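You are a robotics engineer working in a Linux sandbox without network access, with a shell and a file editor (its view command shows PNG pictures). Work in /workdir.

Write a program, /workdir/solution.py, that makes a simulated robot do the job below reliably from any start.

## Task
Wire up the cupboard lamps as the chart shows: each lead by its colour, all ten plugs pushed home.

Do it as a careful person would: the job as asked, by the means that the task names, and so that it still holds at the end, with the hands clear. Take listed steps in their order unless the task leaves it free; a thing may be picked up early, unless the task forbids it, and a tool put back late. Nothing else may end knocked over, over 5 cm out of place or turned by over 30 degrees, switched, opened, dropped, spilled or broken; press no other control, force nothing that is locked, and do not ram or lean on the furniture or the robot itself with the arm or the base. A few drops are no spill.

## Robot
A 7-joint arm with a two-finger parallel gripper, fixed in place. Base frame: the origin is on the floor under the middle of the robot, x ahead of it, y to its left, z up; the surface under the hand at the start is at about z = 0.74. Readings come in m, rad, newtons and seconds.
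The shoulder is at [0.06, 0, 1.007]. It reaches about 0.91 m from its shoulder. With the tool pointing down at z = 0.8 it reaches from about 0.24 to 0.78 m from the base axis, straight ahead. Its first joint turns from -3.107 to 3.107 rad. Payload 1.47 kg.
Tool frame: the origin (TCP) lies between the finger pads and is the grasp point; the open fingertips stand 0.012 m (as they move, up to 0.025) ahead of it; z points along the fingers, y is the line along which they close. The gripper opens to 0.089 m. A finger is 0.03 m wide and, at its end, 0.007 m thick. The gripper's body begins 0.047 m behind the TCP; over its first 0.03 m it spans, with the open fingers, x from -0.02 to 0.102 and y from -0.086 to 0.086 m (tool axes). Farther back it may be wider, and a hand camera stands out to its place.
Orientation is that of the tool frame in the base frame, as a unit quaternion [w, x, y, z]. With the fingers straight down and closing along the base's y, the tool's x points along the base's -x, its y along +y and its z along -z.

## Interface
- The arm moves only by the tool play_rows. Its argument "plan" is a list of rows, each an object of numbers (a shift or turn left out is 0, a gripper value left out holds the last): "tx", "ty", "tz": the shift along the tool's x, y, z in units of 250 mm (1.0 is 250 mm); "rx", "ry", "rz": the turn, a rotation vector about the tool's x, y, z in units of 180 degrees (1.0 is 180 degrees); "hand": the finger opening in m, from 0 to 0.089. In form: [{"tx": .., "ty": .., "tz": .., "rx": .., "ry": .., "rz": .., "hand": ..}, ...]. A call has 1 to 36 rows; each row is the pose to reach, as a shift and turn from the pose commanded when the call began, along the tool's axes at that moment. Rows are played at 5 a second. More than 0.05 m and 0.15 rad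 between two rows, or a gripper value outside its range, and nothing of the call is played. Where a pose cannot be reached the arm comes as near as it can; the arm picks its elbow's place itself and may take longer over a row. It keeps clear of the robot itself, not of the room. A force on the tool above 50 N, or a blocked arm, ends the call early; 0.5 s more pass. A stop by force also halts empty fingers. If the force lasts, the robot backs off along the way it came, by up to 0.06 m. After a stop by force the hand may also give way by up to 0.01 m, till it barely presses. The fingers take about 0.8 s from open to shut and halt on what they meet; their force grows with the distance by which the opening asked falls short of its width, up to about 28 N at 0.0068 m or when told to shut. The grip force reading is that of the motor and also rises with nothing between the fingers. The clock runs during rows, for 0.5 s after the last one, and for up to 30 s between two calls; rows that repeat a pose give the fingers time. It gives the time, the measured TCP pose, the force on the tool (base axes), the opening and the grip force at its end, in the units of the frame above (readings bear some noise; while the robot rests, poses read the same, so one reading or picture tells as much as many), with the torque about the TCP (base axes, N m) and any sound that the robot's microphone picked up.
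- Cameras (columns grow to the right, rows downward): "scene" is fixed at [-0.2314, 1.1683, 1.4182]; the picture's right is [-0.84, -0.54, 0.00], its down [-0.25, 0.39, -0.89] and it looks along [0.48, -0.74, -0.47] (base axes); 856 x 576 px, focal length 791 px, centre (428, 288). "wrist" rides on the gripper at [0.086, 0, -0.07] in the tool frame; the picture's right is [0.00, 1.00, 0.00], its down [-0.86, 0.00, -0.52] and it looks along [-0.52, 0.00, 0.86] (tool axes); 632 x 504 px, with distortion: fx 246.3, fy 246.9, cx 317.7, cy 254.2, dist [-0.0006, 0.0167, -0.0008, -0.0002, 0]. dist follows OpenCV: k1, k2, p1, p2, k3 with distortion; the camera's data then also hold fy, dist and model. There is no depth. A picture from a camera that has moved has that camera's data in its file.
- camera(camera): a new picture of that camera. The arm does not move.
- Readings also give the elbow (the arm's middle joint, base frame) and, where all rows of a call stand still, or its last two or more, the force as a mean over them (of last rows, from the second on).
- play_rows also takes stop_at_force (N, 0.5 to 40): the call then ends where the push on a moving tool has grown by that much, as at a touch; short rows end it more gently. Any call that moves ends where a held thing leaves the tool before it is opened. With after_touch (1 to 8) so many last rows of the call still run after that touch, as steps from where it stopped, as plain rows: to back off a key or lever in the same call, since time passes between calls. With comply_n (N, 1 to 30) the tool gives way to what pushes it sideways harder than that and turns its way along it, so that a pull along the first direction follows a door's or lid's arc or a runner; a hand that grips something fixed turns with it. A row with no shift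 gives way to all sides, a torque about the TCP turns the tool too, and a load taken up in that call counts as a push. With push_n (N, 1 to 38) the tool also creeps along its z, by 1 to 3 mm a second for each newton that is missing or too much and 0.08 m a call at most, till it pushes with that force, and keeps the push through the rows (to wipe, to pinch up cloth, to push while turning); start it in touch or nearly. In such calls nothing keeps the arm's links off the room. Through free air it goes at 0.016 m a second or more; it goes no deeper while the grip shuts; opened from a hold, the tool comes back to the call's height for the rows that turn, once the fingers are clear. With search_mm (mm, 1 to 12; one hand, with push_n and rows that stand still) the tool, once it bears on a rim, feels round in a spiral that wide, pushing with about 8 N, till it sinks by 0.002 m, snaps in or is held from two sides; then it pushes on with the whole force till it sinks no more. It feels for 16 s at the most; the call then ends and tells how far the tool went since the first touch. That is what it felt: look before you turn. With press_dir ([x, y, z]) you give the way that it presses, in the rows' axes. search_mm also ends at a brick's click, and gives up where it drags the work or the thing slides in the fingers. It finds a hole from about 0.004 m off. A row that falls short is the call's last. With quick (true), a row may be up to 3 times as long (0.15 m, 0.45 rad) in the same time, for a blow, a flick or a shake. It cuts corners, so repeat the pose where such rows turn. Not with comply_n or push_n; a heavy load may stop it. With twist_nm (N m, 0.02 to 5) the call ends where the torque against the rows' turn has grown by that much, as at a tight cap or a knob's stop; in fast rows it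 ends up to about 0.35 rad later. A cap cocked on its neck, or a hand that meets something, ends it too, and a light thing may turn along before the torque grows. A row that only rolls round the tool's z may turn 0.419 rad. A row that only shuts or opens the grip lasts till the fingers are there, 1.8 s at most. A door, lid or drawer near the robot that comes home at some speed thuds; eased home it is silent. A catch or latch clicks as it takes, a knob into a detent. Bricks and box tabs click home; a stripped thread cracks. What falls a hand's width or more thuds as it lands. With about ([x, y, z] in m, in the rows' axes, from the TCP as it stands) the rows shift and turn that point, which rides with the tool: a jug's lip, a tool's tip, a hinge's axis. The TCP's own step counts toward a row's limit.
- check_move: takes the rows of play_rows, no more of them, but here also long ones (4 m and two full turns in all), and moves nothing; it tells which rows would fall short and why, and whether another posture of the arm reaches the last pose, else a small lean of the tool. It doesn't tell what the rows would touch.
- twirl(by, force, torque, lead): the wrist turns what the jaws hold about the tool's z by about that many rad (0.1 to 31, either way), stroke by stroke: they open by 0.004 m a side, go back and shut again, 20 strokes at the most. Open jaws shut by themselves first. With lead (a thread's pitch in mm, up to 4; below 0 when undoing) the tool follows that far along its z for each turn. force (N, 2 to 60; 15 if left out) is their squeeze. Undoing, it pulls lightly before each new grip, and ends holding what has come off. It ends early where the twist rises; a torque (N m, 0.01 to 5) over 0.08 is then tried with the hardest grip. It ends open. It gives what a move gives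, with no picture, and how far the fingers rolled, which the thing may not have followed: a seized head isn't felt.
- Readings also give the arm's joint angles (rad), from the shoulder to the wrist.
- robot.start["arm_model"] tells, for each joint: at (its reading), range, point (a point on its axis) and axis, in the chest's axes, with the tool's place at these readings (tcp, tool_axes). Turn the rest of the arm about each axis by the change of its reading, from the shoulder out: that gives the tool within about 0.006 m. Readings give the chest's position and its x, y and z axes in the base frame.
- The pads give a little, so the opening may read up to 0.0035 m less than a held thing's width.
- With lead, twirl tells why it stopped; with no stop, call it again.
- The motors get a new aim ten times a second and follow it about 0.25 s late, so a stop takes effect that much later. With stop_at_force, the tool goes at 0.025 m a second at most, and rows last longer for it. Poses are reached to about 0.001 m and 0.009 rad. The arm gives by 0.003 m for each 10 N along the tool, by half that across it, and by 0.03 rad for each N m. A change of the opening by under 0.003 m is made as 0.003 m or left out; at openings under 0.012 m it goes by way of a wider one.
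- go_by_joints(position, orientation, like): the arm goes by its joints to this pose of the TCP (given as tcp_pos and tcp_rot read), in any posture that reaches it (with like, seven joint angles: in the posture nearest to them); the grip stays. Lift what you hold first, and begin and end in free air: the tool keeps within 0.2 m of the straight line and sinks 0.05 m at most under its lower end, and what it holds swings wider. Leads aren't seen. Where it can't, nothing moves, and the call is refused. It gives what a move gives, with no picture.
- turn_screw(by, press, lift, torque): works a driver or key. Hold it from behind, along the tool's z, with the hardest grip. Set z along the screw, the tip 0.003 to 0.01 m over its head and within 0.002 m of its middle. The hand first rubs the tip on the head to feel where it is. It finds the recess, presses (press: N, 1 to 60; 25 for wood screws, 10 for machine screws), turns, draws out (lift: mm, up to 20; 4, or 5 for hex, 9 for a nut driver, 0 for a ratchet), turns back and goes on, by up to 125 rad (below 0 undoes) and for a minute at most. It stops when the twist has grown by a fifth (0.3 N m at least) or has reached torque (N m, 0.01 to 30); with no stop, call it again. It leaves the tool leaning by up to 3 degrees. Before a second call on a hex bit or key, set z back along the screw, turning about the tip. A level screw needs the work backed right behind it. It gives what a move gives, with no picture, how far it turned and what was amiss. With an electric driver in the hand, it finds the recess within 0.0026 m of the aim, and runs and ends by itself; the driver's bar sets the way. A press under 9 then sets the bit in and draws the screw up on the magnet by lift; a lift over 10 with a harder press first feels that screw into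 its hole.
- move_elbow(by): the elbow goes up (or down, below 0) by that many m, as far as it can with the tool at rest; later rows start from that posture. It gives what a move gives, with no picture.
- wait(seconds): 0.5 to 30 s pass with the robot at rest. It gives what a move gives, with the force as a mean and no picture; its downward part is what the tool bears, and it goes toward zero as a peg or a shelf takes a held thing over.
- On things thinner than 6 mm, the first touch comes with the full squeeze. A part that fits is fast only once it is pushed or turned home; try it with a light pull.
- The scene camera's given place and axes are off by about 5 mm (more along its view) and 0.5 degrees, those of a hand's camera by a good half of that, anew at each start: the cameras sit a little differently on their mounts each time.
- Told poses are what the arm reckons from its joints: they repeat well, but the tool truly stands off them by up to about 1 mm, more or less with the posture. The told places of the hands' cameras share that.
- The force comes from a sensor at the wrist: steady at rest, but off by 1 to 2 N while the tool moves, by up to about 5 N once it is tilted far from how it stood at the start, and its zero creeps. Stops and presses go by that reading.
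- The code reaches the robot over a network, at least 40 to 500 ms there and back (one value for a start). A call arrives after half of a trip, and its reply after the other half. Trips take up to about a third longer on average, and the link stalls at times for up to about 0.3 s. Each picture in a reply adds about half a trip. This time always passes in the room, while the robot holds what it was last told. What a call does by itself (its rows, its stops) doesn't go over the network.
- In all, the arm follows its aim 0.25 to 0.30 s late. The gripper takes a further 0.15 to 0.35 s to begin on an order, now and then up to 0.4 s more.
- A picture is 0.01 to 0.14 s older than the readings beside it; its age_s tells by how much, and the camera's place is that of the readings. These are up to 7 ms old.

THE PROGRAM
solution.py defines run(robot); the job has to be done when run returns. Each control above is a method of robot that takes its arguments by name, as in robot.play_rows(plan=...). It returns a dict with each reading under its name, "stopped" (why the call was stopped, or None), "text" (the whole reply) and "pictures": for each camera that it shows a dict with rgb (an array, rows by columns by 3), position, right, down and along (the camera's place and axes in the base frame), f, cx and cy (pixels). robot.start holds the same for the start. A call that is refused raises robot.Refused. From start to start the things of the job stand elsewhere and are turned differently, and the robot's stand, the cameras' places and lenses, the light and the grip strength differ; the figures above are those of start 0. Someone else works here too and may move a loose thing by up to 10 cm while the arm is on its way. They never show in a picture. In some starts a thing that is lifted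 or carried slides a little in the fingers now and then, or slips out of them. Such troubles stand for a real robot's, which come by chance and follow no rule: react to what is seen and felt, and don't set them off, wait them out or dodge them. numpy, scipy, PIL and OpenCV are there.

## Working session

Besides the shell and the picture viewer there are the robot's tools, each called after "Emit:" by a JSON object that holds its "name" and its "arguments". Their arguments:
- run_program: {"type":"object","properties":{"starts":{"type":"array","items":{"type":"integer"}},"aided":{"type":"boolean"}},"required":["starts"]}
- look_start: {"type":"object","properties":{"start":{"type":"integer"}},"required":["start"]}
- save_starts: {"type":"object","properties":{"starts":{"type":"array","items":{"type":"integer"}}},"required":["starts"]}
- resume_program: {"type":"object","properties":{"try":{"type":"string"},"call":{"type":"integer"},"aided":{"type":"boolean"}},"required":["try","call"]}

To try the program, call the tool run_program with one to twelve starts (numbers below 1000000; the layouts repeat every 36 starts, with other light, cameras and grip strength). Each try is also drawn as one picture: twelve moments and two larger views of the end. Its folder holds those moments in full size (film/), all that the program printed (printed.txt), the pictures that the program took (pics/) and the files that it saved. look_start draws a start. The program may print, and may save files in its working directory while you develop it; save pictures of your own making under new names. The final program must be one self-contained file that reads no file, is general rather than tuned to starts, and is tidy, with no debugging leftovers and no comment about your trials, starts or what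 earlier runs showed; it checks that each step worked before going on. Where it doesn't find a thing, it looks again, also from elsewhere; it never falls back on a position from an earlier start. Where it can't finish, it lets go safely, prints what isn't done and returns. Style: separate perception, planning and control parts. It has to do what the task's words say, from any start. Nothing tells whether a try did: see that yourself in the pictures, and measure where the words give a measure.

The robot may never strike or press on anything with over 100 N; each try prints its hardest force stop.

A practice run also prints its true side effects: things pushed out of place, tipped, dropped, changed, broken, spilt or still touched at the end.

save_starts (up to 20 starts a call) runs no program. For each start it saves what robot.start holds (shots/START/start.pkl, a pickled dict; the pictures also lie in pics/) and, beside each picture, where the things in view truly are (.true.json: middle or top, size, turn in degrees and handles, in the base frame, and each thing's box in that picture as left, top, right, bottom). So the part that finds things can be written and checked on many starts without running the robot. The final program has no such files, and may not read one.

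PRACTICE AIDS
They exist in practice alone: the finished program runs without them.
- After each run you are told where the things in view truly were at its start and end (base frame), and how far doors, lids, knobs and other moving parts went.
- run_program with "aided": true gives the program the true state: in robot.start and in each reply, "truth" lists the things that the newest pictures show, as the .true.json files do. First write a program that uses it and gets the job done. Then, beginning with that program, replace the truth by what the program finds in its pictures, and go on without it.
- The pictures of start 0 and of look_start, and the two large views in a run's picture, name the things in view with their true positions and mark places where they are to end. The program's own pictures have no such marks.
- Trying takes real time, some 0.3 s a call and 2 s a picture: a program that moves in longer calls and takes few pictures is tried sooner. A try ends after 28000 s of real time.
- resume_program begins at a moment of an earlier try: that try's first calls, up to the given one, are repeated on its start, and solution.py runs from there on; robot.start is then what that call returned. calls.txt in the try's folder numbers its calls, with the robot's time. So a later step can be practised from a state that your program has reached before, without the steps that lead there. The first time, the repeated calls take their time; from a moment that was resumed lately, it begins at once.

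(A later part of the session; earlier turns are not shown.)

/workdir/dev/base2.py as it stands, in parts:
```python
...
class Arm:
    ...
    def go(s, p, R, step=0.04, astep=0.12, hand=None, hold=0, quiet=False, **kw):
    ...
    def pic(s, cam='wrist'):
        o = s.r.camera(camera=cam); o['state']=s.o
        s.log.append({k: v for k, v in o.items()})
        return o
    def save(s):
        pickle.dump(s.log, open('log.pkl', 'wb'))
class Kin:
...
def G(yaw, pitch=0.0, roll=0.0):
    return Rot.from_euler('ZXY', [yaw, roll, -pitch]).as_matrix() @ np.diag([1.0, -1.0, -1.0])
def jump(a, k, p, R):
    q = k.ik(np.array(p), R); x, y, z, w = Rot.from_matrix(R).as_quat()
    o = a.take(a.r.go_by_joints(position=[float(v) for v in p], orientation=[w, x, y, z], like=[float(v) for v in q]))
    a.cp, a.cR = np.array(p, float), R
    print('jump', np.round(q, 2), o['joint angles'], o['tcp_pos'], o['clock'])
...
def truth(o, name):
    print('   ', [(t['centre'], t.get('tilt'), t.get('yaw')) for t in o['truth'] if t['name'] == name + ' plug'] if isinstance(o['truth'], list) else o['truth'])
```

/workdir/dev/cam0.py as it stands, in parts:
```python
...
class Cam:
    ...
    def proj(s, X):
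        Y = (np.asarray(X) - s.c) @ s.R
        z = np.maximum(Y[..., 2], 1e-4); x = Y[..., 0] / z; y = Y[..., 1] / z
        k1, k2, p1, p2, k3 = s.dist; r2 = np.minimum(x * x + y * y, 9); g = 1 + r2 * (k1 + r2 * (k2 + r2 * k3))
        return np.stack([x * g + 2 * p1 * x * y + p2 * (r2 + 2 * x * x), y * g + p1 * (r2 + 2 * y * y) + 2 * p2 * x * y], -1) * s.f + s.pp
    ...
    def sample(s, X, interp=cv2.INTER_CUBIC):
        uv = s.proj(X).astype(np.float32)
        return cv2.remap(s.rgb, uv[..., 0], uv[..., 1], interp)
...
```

View /workdir/v/a.png

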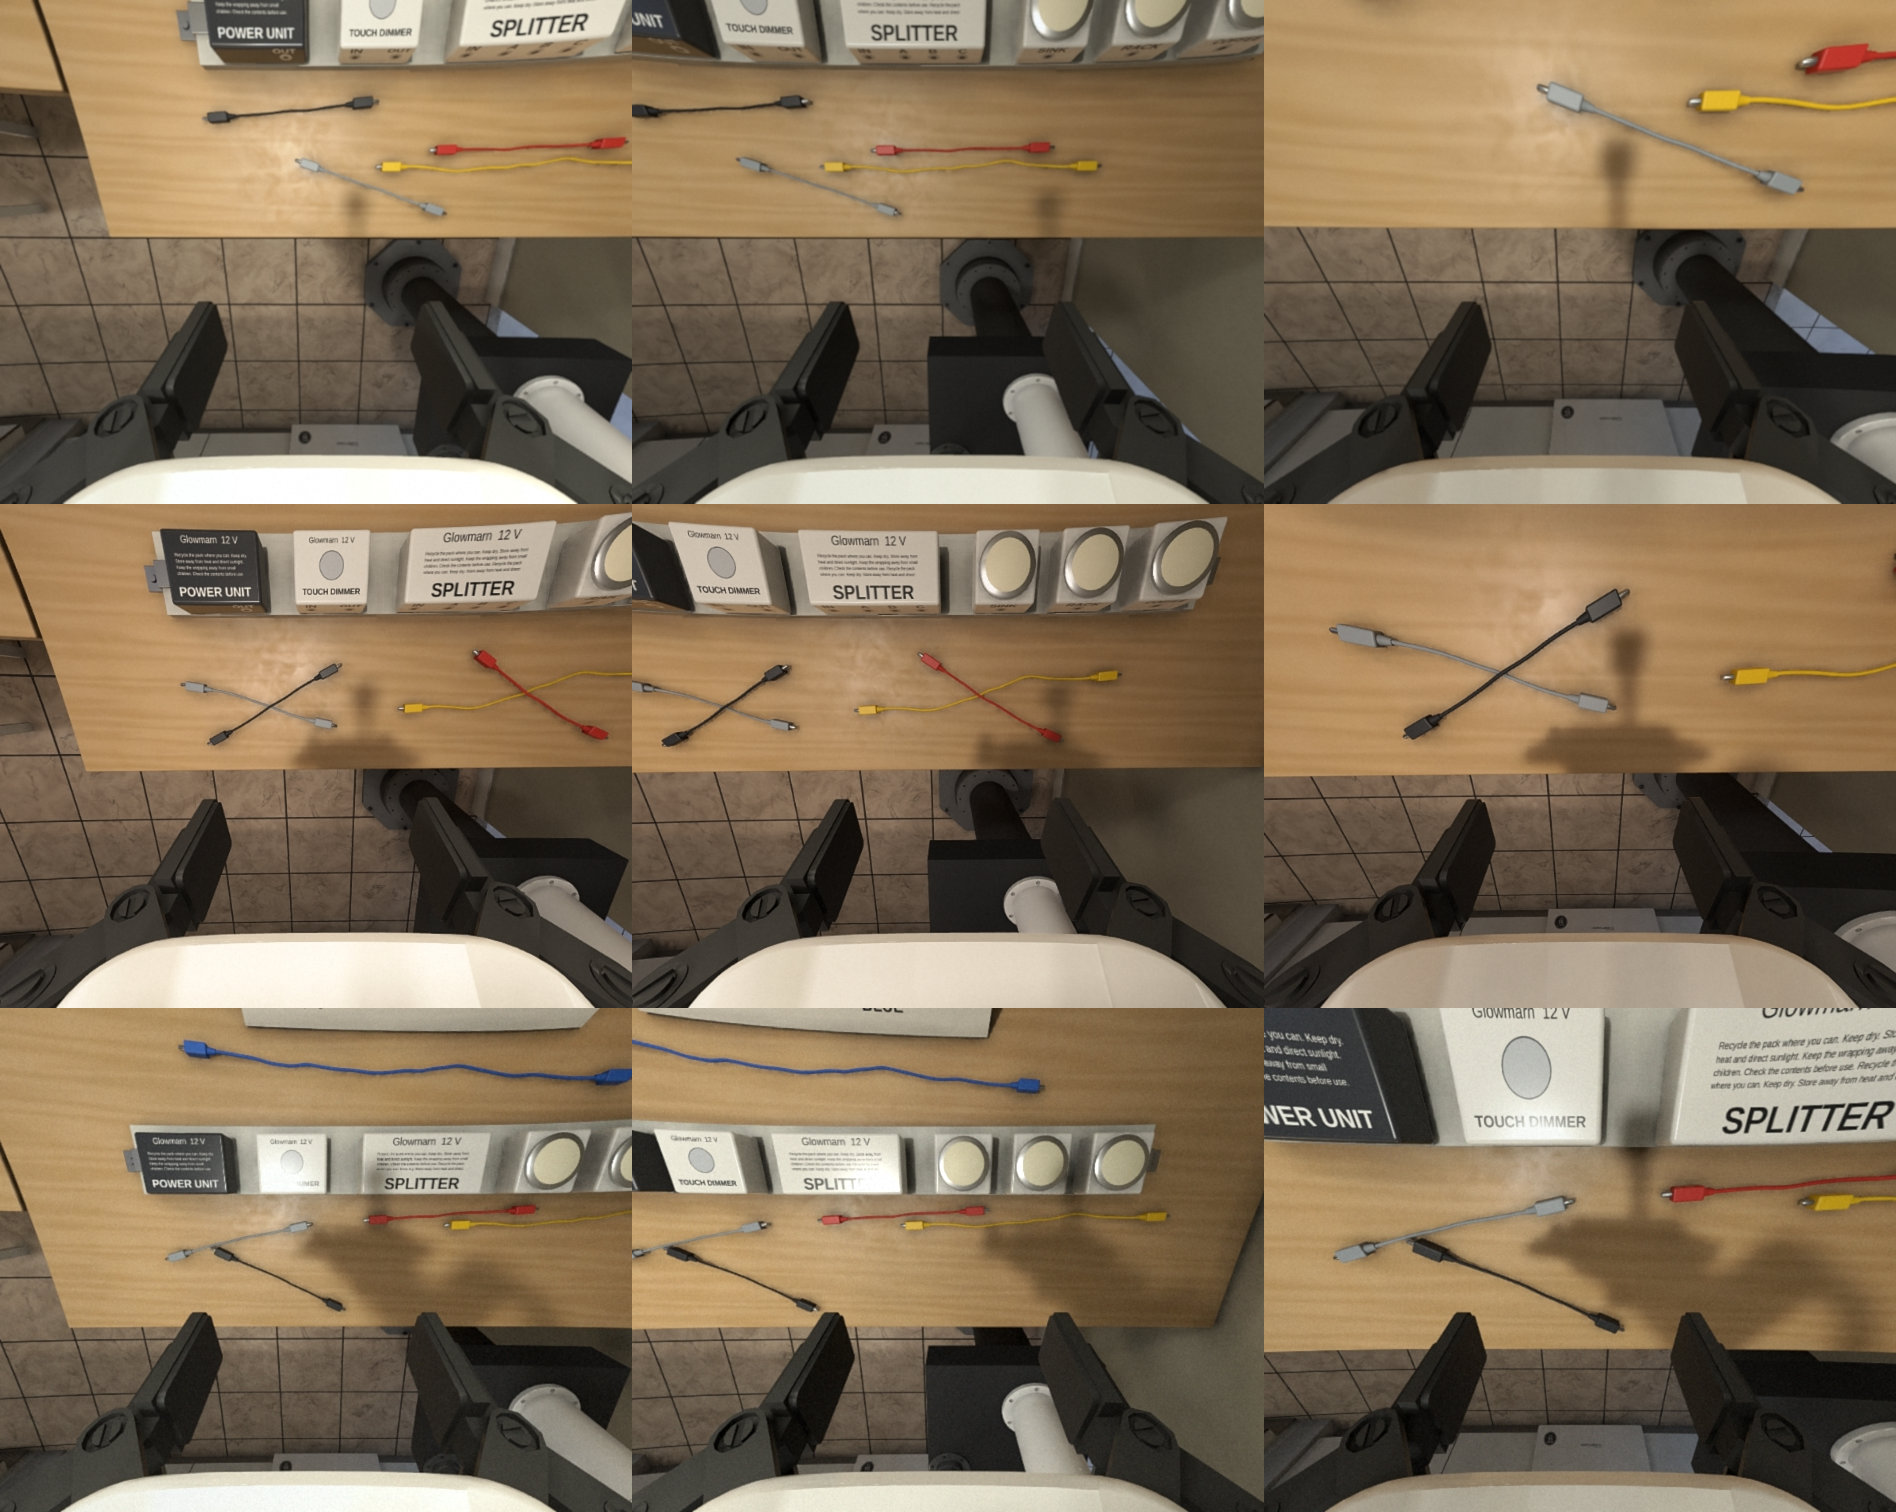

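```bash
cd /workdir; cat > dev/t1.py <<'EOF'
exec(open('dev/ba0.py').read().split('obs=[]')[0])
def cal(c,m):
    d=copy.copy(c); d.c=c.c+c.R@m[:3]; d.R=c.R@Rot.from_rotvec(m[3:6]).as_matrix(); return d
m=np.array([0.002,-0.0004,-0.0046,-0.009,-0.0038,0.0002])
L2=pickle.load(open('runs/006_start0/log.pkl','rb'))
C2=[cal(Cam(l['pictures']['wrist']),m) for l in L2 if 'wrist' in l['pictures']]
rows=[]
y0=0.1709+0.32
for i,z in ((5,0.798),(4,0.798),(3,0.798),(0,0.758),(2,0.758)):
    S_,D_=np.meshgrid(np.arange(-320,1480)*5e-4,np.arange(220,-40,-1)*5e-4)
    im=C2[i].sample(np.stack([0.4299+D_,y0-S_,z+0*D_],-1))[:,:,::-1].copy()
    for k in range(0,1800,40): im[::6,k]=(0,0,255) if (k-320)%200==0 else (0,255,0)
    for k in range(20,260,40): im[k,::6]=(0,0,255) if k==220 else (0,255,0)
    rows.append(im)
cv2.imwrite('v/a.png',np.vstack(rows))
EOF
python3 dev/t1.py
```

```text
(no output)
```

View /workdir/v/a.png

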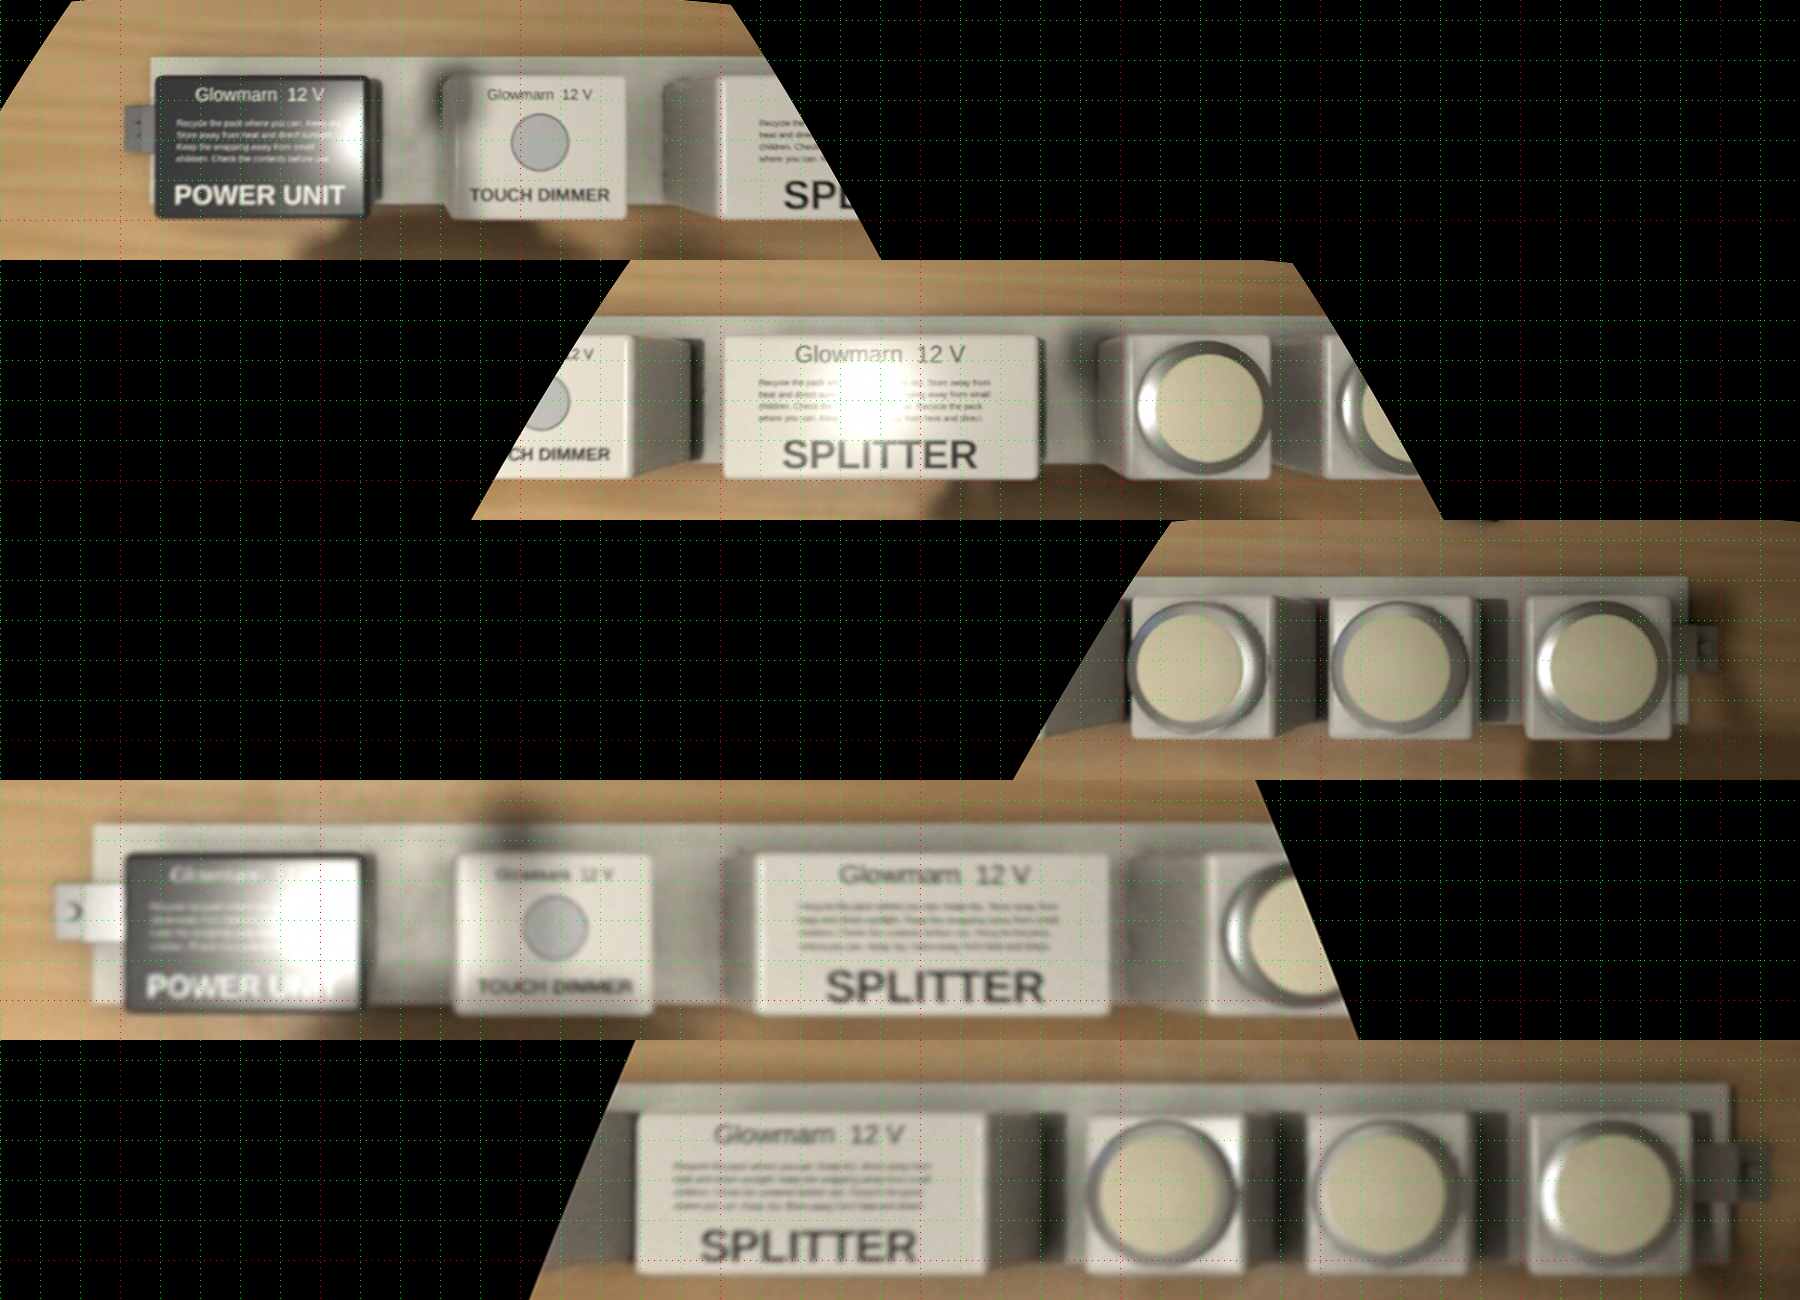

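Emit:
{"name": "save_starts", "arguments": {"starts": [36,41,43,45,46,48,50,51,52,53,54,55,56,57,58,60,61,62,63,64]}}

```text
shots/36: start.pkl, pics/000_scene.true.json, pics/000_wrist.true.json
shots/41: start.pkl, pics/000_scene.true.json, pics/000_wrist.true.json
shots/43: start.pkl, pics/000_scene.true.json, pics/000_wrist.true.json
shots/45: start.pkl, pics/000_scene.true.json, pics/000_wrist.true.json
shots/46: start.pkl, pics/000_scene.true.json, pics/000_wrist.true.json
shots/48: start.pkl, pics/000_scene.true.json, pics/000_wrist.true.json
shots/50: start.pkl, pics/000_scene.true.json, pics/000_wrist.true.json
shots/51: start.pkl, pics/000_scene.true.json, pics/000_wrist.true.json
shots/52: start.pkl, pics/000_scene.true.json, pics/000_wrist.true.json
shots/53: start.pkl, pics/000_scene.true.json, pics/000_wrist.true.json
shots/54: start.pkl, pics/000_scene.true.json, pics/000_wrist.true.json
shots/55: start.pkl, pics/000_scene.true.json, pics/000_wrist.true.json
shots/56: start.pkl, pics/000_scene.true.json, pics/000_wrist.true.json
shots/57: start.pkl, pics/000_scene.true.json, pics/000_wrist.true.json
shots/58: start.pkl, pics/000_scene.true.json, pics/000_wrist.true.json
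shots/60: start.pkl, pics/000_scene.true.json, pics/000_wrist.true.json
shots/61: start.pkl, pics/000_scene.true.json, pics/000_wrist.true.json
shots/62: start.pkl, pics/000_scene.true.json, pics/000_wrist.true.json
shots/63: start.pkl, pics/000_scene.true.json, pics/000_wrist.true.json
shots/64: start.pkl, pics/000_scene.true.json, pics/000_wrist.true.json
```

Emit:
{"name": "save_starts", "arguments": {"starts": [72,77,79,81,82,84,86,87,88,89,90,91,92,93,94,96,97,98,99,100]}}

```text
shots/72: start.pkl, pics/000_scene.true.json, pics/000_wrist.true.json
shots/77: start.pkl, pics/000_scene.true.json, pics/000_wrist.true.json
shots/79: start.pkl, pics/000_scene.true.json, pics/000_wrist.true.json
shots/81: start.pkl, pics/000_scene.true.json, pics/000_wrist.true.json
shots/82: start.pkl, pics/000_scene.true.json, pics/000_wrist.true.json
shots/84: start.pkl, pics/000_scene.true.json, pics/000_wrist.true.json
shots/86: start.pkl, pics/000_scene.true.json, pics/000_wrist.true.json
shots/87: start.pkl, pics/000_scene.true.json, pics/000_wrist.true.json
shots/88: start.pkl, pics/000_scene.true.json, pics/000_wrist.true.json
shots/89: start.pkl, pics/000_scene.true.json, pics/000_wrist.true.json
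shots/90: start.pkl, pics/000_scene.true.json, pics/000_wrist.true.json
shots/91: start.pkl, pics/000_scene.true.json, pics/000_wrist.true.json
shots/92: start.pkl, pics/000_scene.true.json, pics/000_wrist.true.json
shots/93: start.pkl, pics/000_scene.true.json, pics/000_wrist.true.json
shots/94: start.pkl, pics/000_scene.true.json, pics/000_wrist.true.json
shots/96: start.pkl, pics/000_scene.true.json, pics/000_wrist.true.json
shots/97: start.pkl, pics/000_scene.true.json, pics/000_wrist.true.json
shots/98: start.pkl, pics/000_scene.true.json, pics/000_wrist.true.json
shots/99: start.pkl, pics/000_scene.true.json, pics/000_wrist.true.json
shots/100: start.pkl, pics/000_scene.true.json, pics/000_wrist.true.json
```

```bash
cd /workdir; cat > dev/t2.py <<'EOF'
import sys,pickle,json,os; sys.path.insert(0,'dev')
from cam0 import *
cols={'black':(0,0,0),'grey':(130,130,130),'red':(0,0,255),'yellow':(0,200,220),'blue':(255,0,0),'wood':(0,160,0)}
A=np.full((800,1600,3),255,np.uint8)
def pt(a,b,c,panel,r=2):
    if panel==0: cv2.circle(A,(int(300+a*280),int(380-b*200)),r,cols[c],-1)
    else: cv2.circle(A,(int(1300+a*300),int(200-b*200)),r,cols[c],-1)
ims=[];intr=set()
for s in sorted(map(int,os.listdir('shots'))):
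    d=pickle.load(open(f'shots/{s}/start.pkl','rb')); w=d['pictures']['wrist']; c=Cam(w)
    intr.add((w['f'],w['cx'],w['cy'],tuple(w['dist'])))
    if s>=36: ims.append(cv2.resize(w['rgb'][:,:,::-1],(237,189),interpolation=cv2.INTER_AREA))
    T=json.load(open(f'shots/{s}/pics/000_wrist.true.json'))['things']
    L=np.log(cv2.GaussianBlur(w['rgb'].astype(np.float32),(0,0),0.8)+6)
    F=np.stack([L[...,0]-L[...,1],L[...,1]-L[...,2],L[...,1]],-1)
    for t in T:
        if 'plug' not in t['name']: continue
        u,v=c.proj(np.array(t['centre'])+[0,0,0.003]); u=int(u);v=int(v)
        if not(20<u<612 and 20<v<280): continue
        bg=np.median(F[v-20:v+20,u-20:u+20].reshape(-1,3),0)
        P=F[v-4:v+5,u-4:u+5].reshape(-1,3)-bg
        e=np.hypot(P[:,0],P[:,1]); f=np.median(P[e>np.median(e)],0)
        n=t['name'].split()[0]
        pt(f[0],f[1],n,0,3); pt(f[0]+f[1],f[2],n,1,3); pt(bg[0],bg[1],'wood',0)
cv2.line(A,(300,0),(300,800),(0,0,0));cv2.line(A,(0,380),(800,380),(0,0,0));cv2.line(A,(1300,0),(1300,800),(0,0,0));cv2.line(A,(800,200),(1600,200),(0,0,0))
for k in np.arange(-2,2,0.25): cv2.circle(A,(int(300+k*280),380),2,(255,0,255),-1);cv2.circle(A,(300,int(380-k*200)),2,(255,0,255),-1);cv2.circle(A,(1300,int(200-k*200)),2,(255,0,255),-1);cv2.circle(A,(int(1300+k*300),200),2,(255,0,255),-1)
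print(intr)
M=np.vstack([np.hstack(ims[i:i+8]) for i in range(0,40,8)])
cv2.imwrite('v/a.png',np.vstack([np.pad(A,((0,0),(0,296),(0,0))),M]))
EOF
python3 dev/t2.py
```

```text
{(246.3, 317.7, 254.2, (np.float64(-0.0006), np.float64(0.0167), np.float64(-0.0008), np.float64(-0.0002), np.float64(0.0)))}
```

View /workdir/v/a.png

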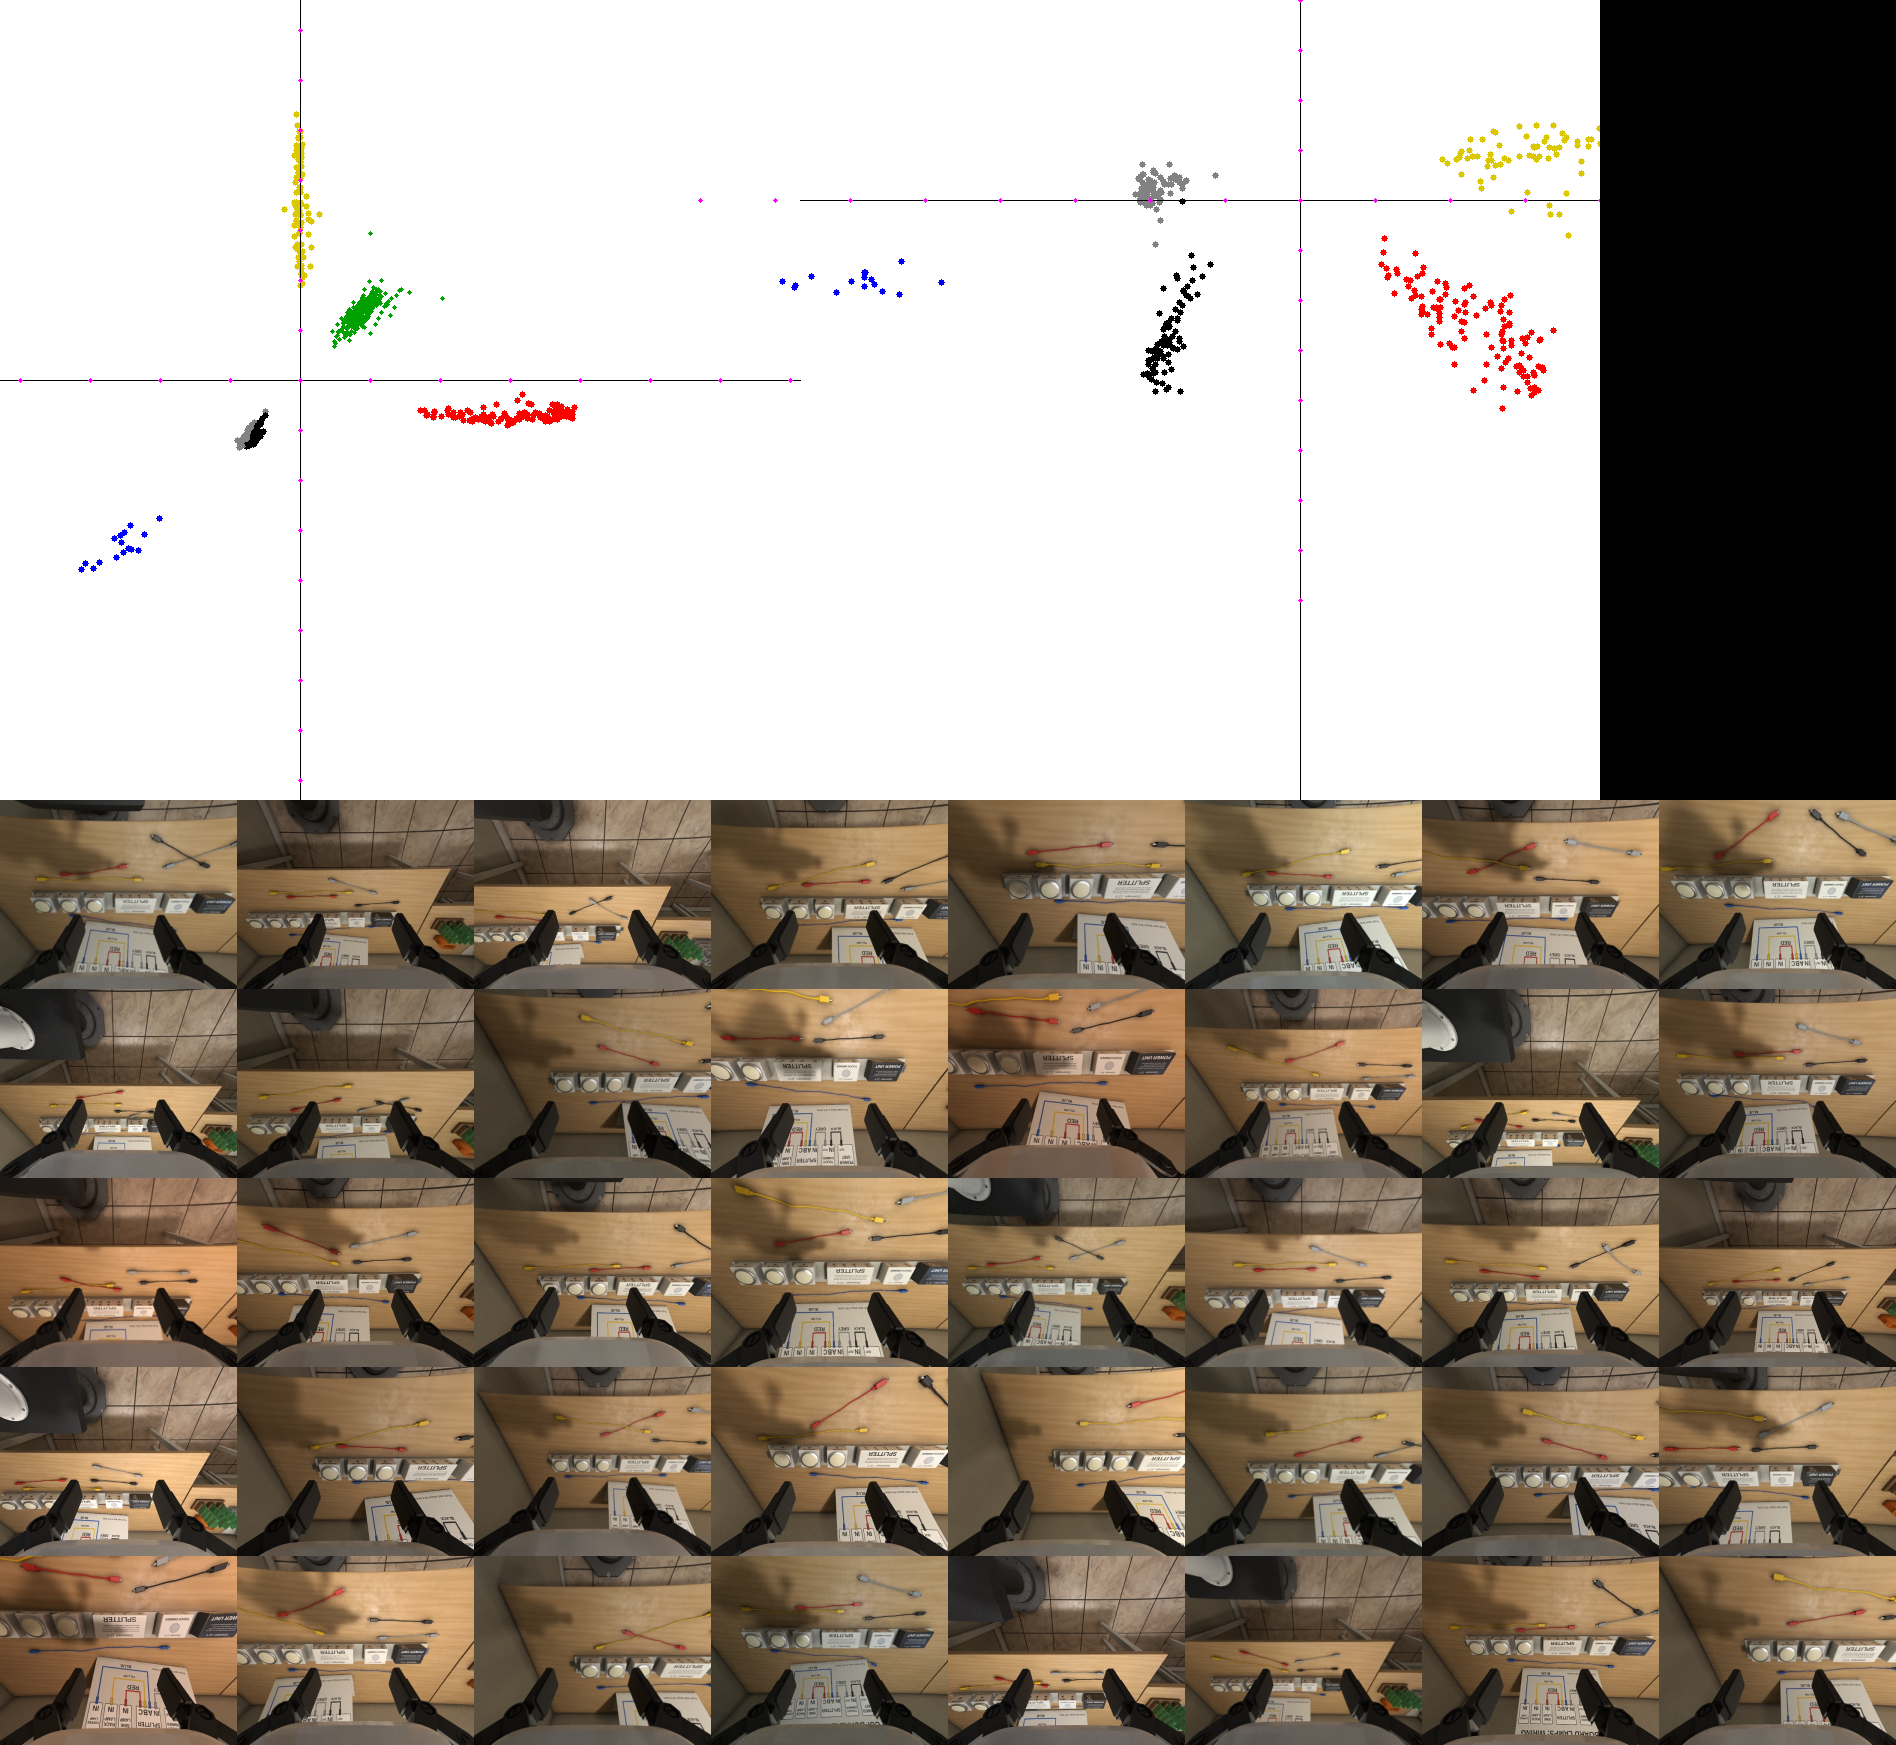

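```bash
cd /workdir; cat dev/base2.py > solution.py; cat >> solution.py <<'EOF'
import sys
def run(robot):
    sys.stdout = open('log.txt', 'w')
    a = Arm(robot); k = Kin(robot.start)
    yaw = np.radians(102.5); u = np.array([np.cos(yaw), np.sin(yaw), 0])
    c = np.array([0.3245, 0.1615, 0]) - 0.004 * u
    jump(a, k, c + [0, 0, 0.90], G(yaw))
    a.go(c + [0, 0, 0.80], G(yaw), hand=0.026, hold=2, quiet=True)
    a.go(c + [0, 0, 0.768], G(yaw), step=0.01, hold=1, quiet=True)
    a.go(a.cp, a.cR, hand=0.0, quiet=True); a.pic()
    a.go(c + [0, 0, 0.82], G(yaw), step=0.02, quiet=True)
    dz = 0.768 - 0.7465
    sock = np.array([0.4299, 0.1709 - 0.015, 0.7761])
    a.go(sock + [-0.05, 0, 0.045], G(0), step=0.02, quiet=True)
    for oy, oz in ((0, 0), (0.001, 0), (0.002, 0), (0.003, 0), (0.004, 0), (-0.002, 0), (-0.003, 0), (0, 0.002), (0, 0.003), (0, -0.002), (0, -0.003)):
        print('offset', oy, oz)
        a.go(sock + [-0.034, oy, dz + oz], G(0), step=0.02, hold=1, quiet=True)
        o = a.go(sock + [-0.016, oy, dz + oz], G(0), step=0.002, stop_at_force=8)
        print('   depth', round((a.p[0] + 0.028 - sock[0]) * 1000, 1), o['ft_force'], o['moment'])
        a.go(sock + [-0.034, oy, dz + oz], G(0), step=0.005, quiet=True)
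    a.go(sock + [-0.05, 0, dz], G(0), hold=1, quiet=True); a.pic()
    print('search')
    a.go(sock + [-0.031, 0.003, dz + 0.003], G(0), step=0.02, hold=1, quiet=True)
    o = a.go(a.cp, a.cR, hold=5, push_n=25, press_dir=[1, 0, 0], search_mm=6)
    print('   depth', round((a.p[0] + 0.028 - sock[0]) * 1000, 1), o['ft_force'], o['moment'])
    truth(a.pic(), 'red')
    a.go(a.p - [0.002, 0, 0], a.R, step=0.0005, stop_at_force=3)
    a.go(a.cp, a.cR, hand=0.024)
    a.go(a.cp + [0, 0, 0.06], a.cR); truth(a.pic(), 'red')
    a.save(); sys.stdout.close(); sys.stdout = sys.__stdout__
EOF
```

```text
(no output)
```

Emit:
{"name": "run_program", "arguments": {"starts": [0], "aided": true}}

```text
start 0: the program ran to its end; ended at 72 s after 49 calls; force stops 0; side effects: none; picture: runs/009_start0/film.png
truly, at the start (base frame, m): black lead middle [0.28, 0.359, 0.745]; black plug middle [0.32, 0.453, 0.747], turned -113.0 degrees; black plug middle [0.24, 0.266, 0.746], turned 156.0 degrees; grey lead middle [0.288, 0.427, 0.743]; grey plug middle [0.254, 0.523, 0.746], turned -63.0 degrees; grey plug middle [0.321, 0.33, 0.746], turned 133.0 degrees; red lead middle [0.345, 0.051, 0.743]; red plug middle [0.325, 0.161, 0.746], turned -99.0 degrees; red plug middle [0.357, -0.06, 0.746], turned -80.0 degrees; yellow lead middle [0.376, 0.033, 0.743]; yellow plug middle [0.374, 0.219, 0.746], turned -171.0 degrees; yellow plug middle [0.375, -0.154, 0.746], turned -131.0 degrees; blue lead middle [0.622, 0.186, 0.742]; blue plug middle [0.677, 0.452, 0.746], turned -180.0 degrees; blue plug middle [0.567, -0.08, 0.746], turned -153.0 degrees; wiring chart middle [0.735, 0.169, 0.873], turned -100.0 degrees
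truly, at the end (base frame, m): black lead middle [0.28, 0.359, 0.745]; black plug middle [0.32, 0.453, 0.747], turned -113.0 degrees; black plug middle [0.24, 0.266, 0.746], turned 156.0 degrees; grey lead middle [0.288, 0.427, 0.743]; grey plug middle [0.254, 0.523, 0.746], turned -63.0 degrees; grey plug middle [0.321, 0.33, 0.746], turned 133.0 degrees; red lead middle [0.331, 0.105, 0.758]; red plug middle [0.411, 0.156, 0.776], turned -134.0 degrees; red plug middle [0.313, 0.003, 0.746], turned -156.0 degrees; yellow lead middle [0.376, 0.033, 0.743]; yellow plug middle [0.374, 0.219, 0.746], turned -171.0 degrees; yellow plug middle [0.375, -0.154, 0.746], turned -131.0 degrees; blue lead middle [0.622, 0.186, 0.742]; blue plug middle [0.677, 0.452, 0.746], turned -180.0 degrees; wiring chart middle [0.735, 0.169, 0.873], turned -100.0 degrees
```

```bash
cd /workdir; d=$(ls -d runs/* | tail -1); echo $d; sed 's/: the force on the tool changed.*//' $d/log.txt | cut -c1-520
```

```text
runs/009_start0
jump [ 0.54 -0.47  0.    2.69 -0.    0.92 -1.25] [0.536, -0.475, 0.003, 2.693, -0.002, 0.925, -1.253] [0.325, 0.1577, 0.9001] 2.3
offset 0 0
go [0.4139 0.1559 0.7976] err [-8.4  0.1  0.1] [ 0.    -0.008 -0.004] F [-0.4, 0.4, 0.7] w 0.0133 clk 15.8 real 3.2 ["stopped in row 8
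   depth 3.6 [-0.4, 0.4, 0.7] [-0.02, 0.01, 0.02]
offset 0.001 0
go [0.4139 0.1569 0.7976] err [-8.6 -0.6  0.1] [0.    0.    0.004] F [-0.4, -0.1, 0.6] w 0.0133 clk 20.1 real 3.4 ["stopped in row 8
   depth 3.4 [-0.4, -0.1, 0.6] [0.01, 0.0, 0.01]
offset 0.002 0
go [0.4139 0.1579 0.7976] err [-9.2 -1.1 -0.3] [-0.008  0.002  0.004] F [1.0, -3.5, 0.6] w 0.0128 clk 24.3 real 3.2 ["stopped in row 7
   depth 2.8 [1.0, -3.5, 0.6] [-0.08, -0.04, -0.09]
offset 0.003 0
go [0.4139 0.1589 0.7976] err [-11.3   1.6  -1. ] [ 0.006  0.    -0.008] F [-0.8, 0.1, 0.3] w 0.0128 clk 28.5 real 3.1 ["stopped in row 8
   depth 0.7 [-0.8, 0.1, 0.3] [-0.01, 0.02, 0.01]
offset 0.004 0
go [0.4139 0.1599 0.7976] err [-11.4   0.2   0.5] [0.    0.006 0.   ] F [-0.6, 0.1, 0.1] w 0.0128 clk 32.6 real 3.1 ["stopped in row 7
   depth 0.6 [-0.6, 0.1, 0.1] [-0.01, -0.02, 0.02]
offset -0.002 0
go [0.4139 0.1539 0.7976] err [-9.9  2.   0.3] [ 0.002 -0.002 -0.008] F [0.6, 2.8, -0.9] w 0.0128 clk 36.6 real 3.0 ["stopped in row 7
   depth 2.1 [0.6, 2.8, -0.9] [0.06, 0.0, 0.08]
offset -0.003 0
go [0.4139 0.1529 0.7976] err [-11.3  -2.5   0.1] [ 0.002 -0.006  0.006] F [-0.4, 0.5, 0.1] w 0.0128 clk 41.0 real 3.6 ["stopped in row 8
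   depth 0.7 [-0.4, 0.5, 0.1] [-0.06, 0.03, 0.01]
offset 0 0.002
go [0.4139 0.1559 0.7996] err [-11.4   0.5  -1.4] [0.    0.006 0.006] F [0.4, 0.9, -2.4] w 0.0128 clk 45.0 real 2.9 ["stopped in row 6
   depth 0.6 [0.4, 0.9, -2.4] [0.0, 0.08, 0.03]
offset 0 0.003
go [0.4139 0.1559 0.8006] err [-10.7   0.1  -1.9] [-0.004 -0.004 -0.004] F [-0.3, 2.7, -4.0] w 0.0133 clk 49.2 real 3.5 ["stopped in row 7
   depth 1.3 [-0.3, 2.7, -4.0] [0.03, 0.13, 0.08]
offset 0 -0.002
go [0.4139 0.1559 0.7956] err [-7.6  0.5  2.8] [0.004 0.004 0.004] F [1.9, 0.4, -1.1] w 0.0128 clk 53.5 real 3.3 ["stopped in row 8
   depth 4.4 [1.9, 0.4, -1.1] [0.0, -0.04, 0.01]
offset 0 -0.003
go [0.4139 0.1559 0.7946] err [-10.9  -0.9  -0.1] [ 0.    -0.008  0.   ] F [-0.5, 0.1, 0.0] w 0.0128 clk 58.0 real 3.3 ["stopped in row 8
   depth 1.1 [-0.5, 0.1, 0.0] [-0.03, -0.01, 0.0]
search
go [0.3989 0.1589 0.8006] err [12.5 -2.1  0.9] [-0.024 -0.146  0.   ] F [-1.5, 0.5, 0.8] w 0.0128 clk 67.4 real 11.4 ['mean force: [-13.36, -0.2, 1.67]', 'the tool went since the first touch: [0.0075, 0.0007, 0.003]', 'stopped in row 6: it sank and bears again, or is held from two sides; the commanded pose is now the measured one']
   depth 9.5 [-1.5, 0.5, 0.8] [-0.04, -0.1, -0.03]
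    [([0.412, 0.156, 0.78], 80, -173.0), ([0.313, 0.003, 0.746], 90, -140.0)]
go [0.4094 0.1568 0.8015] err [1.9 0.  0. ] [0.    0.002 0.002] F [-0.3, 0.1, 0.5] w 0.0128 clk 69.2 real 1.7 ["stopped in row 5
go [0.4113 0.1568 0.8015] err [0. 0. 0.] [0. 0. 0.] F [-0.1, 0.3, 0.3] w 0.0241 clk 70.7 real 1.4 ['mean force: [-0.31, 0.22, 0.4]']
go [0.4113 0.1568 0.8615] err [-0.3  0.4  0.3] [0. 0. 0.] F [-0.3, 0.2, 0.1] w 0.0241 clk 71.7 real 0.6 []
    [([0.411, 0.156, 0.776], 89, -134.0), ([0.313, 0.003, 0.746], 90, -156.0)]
```

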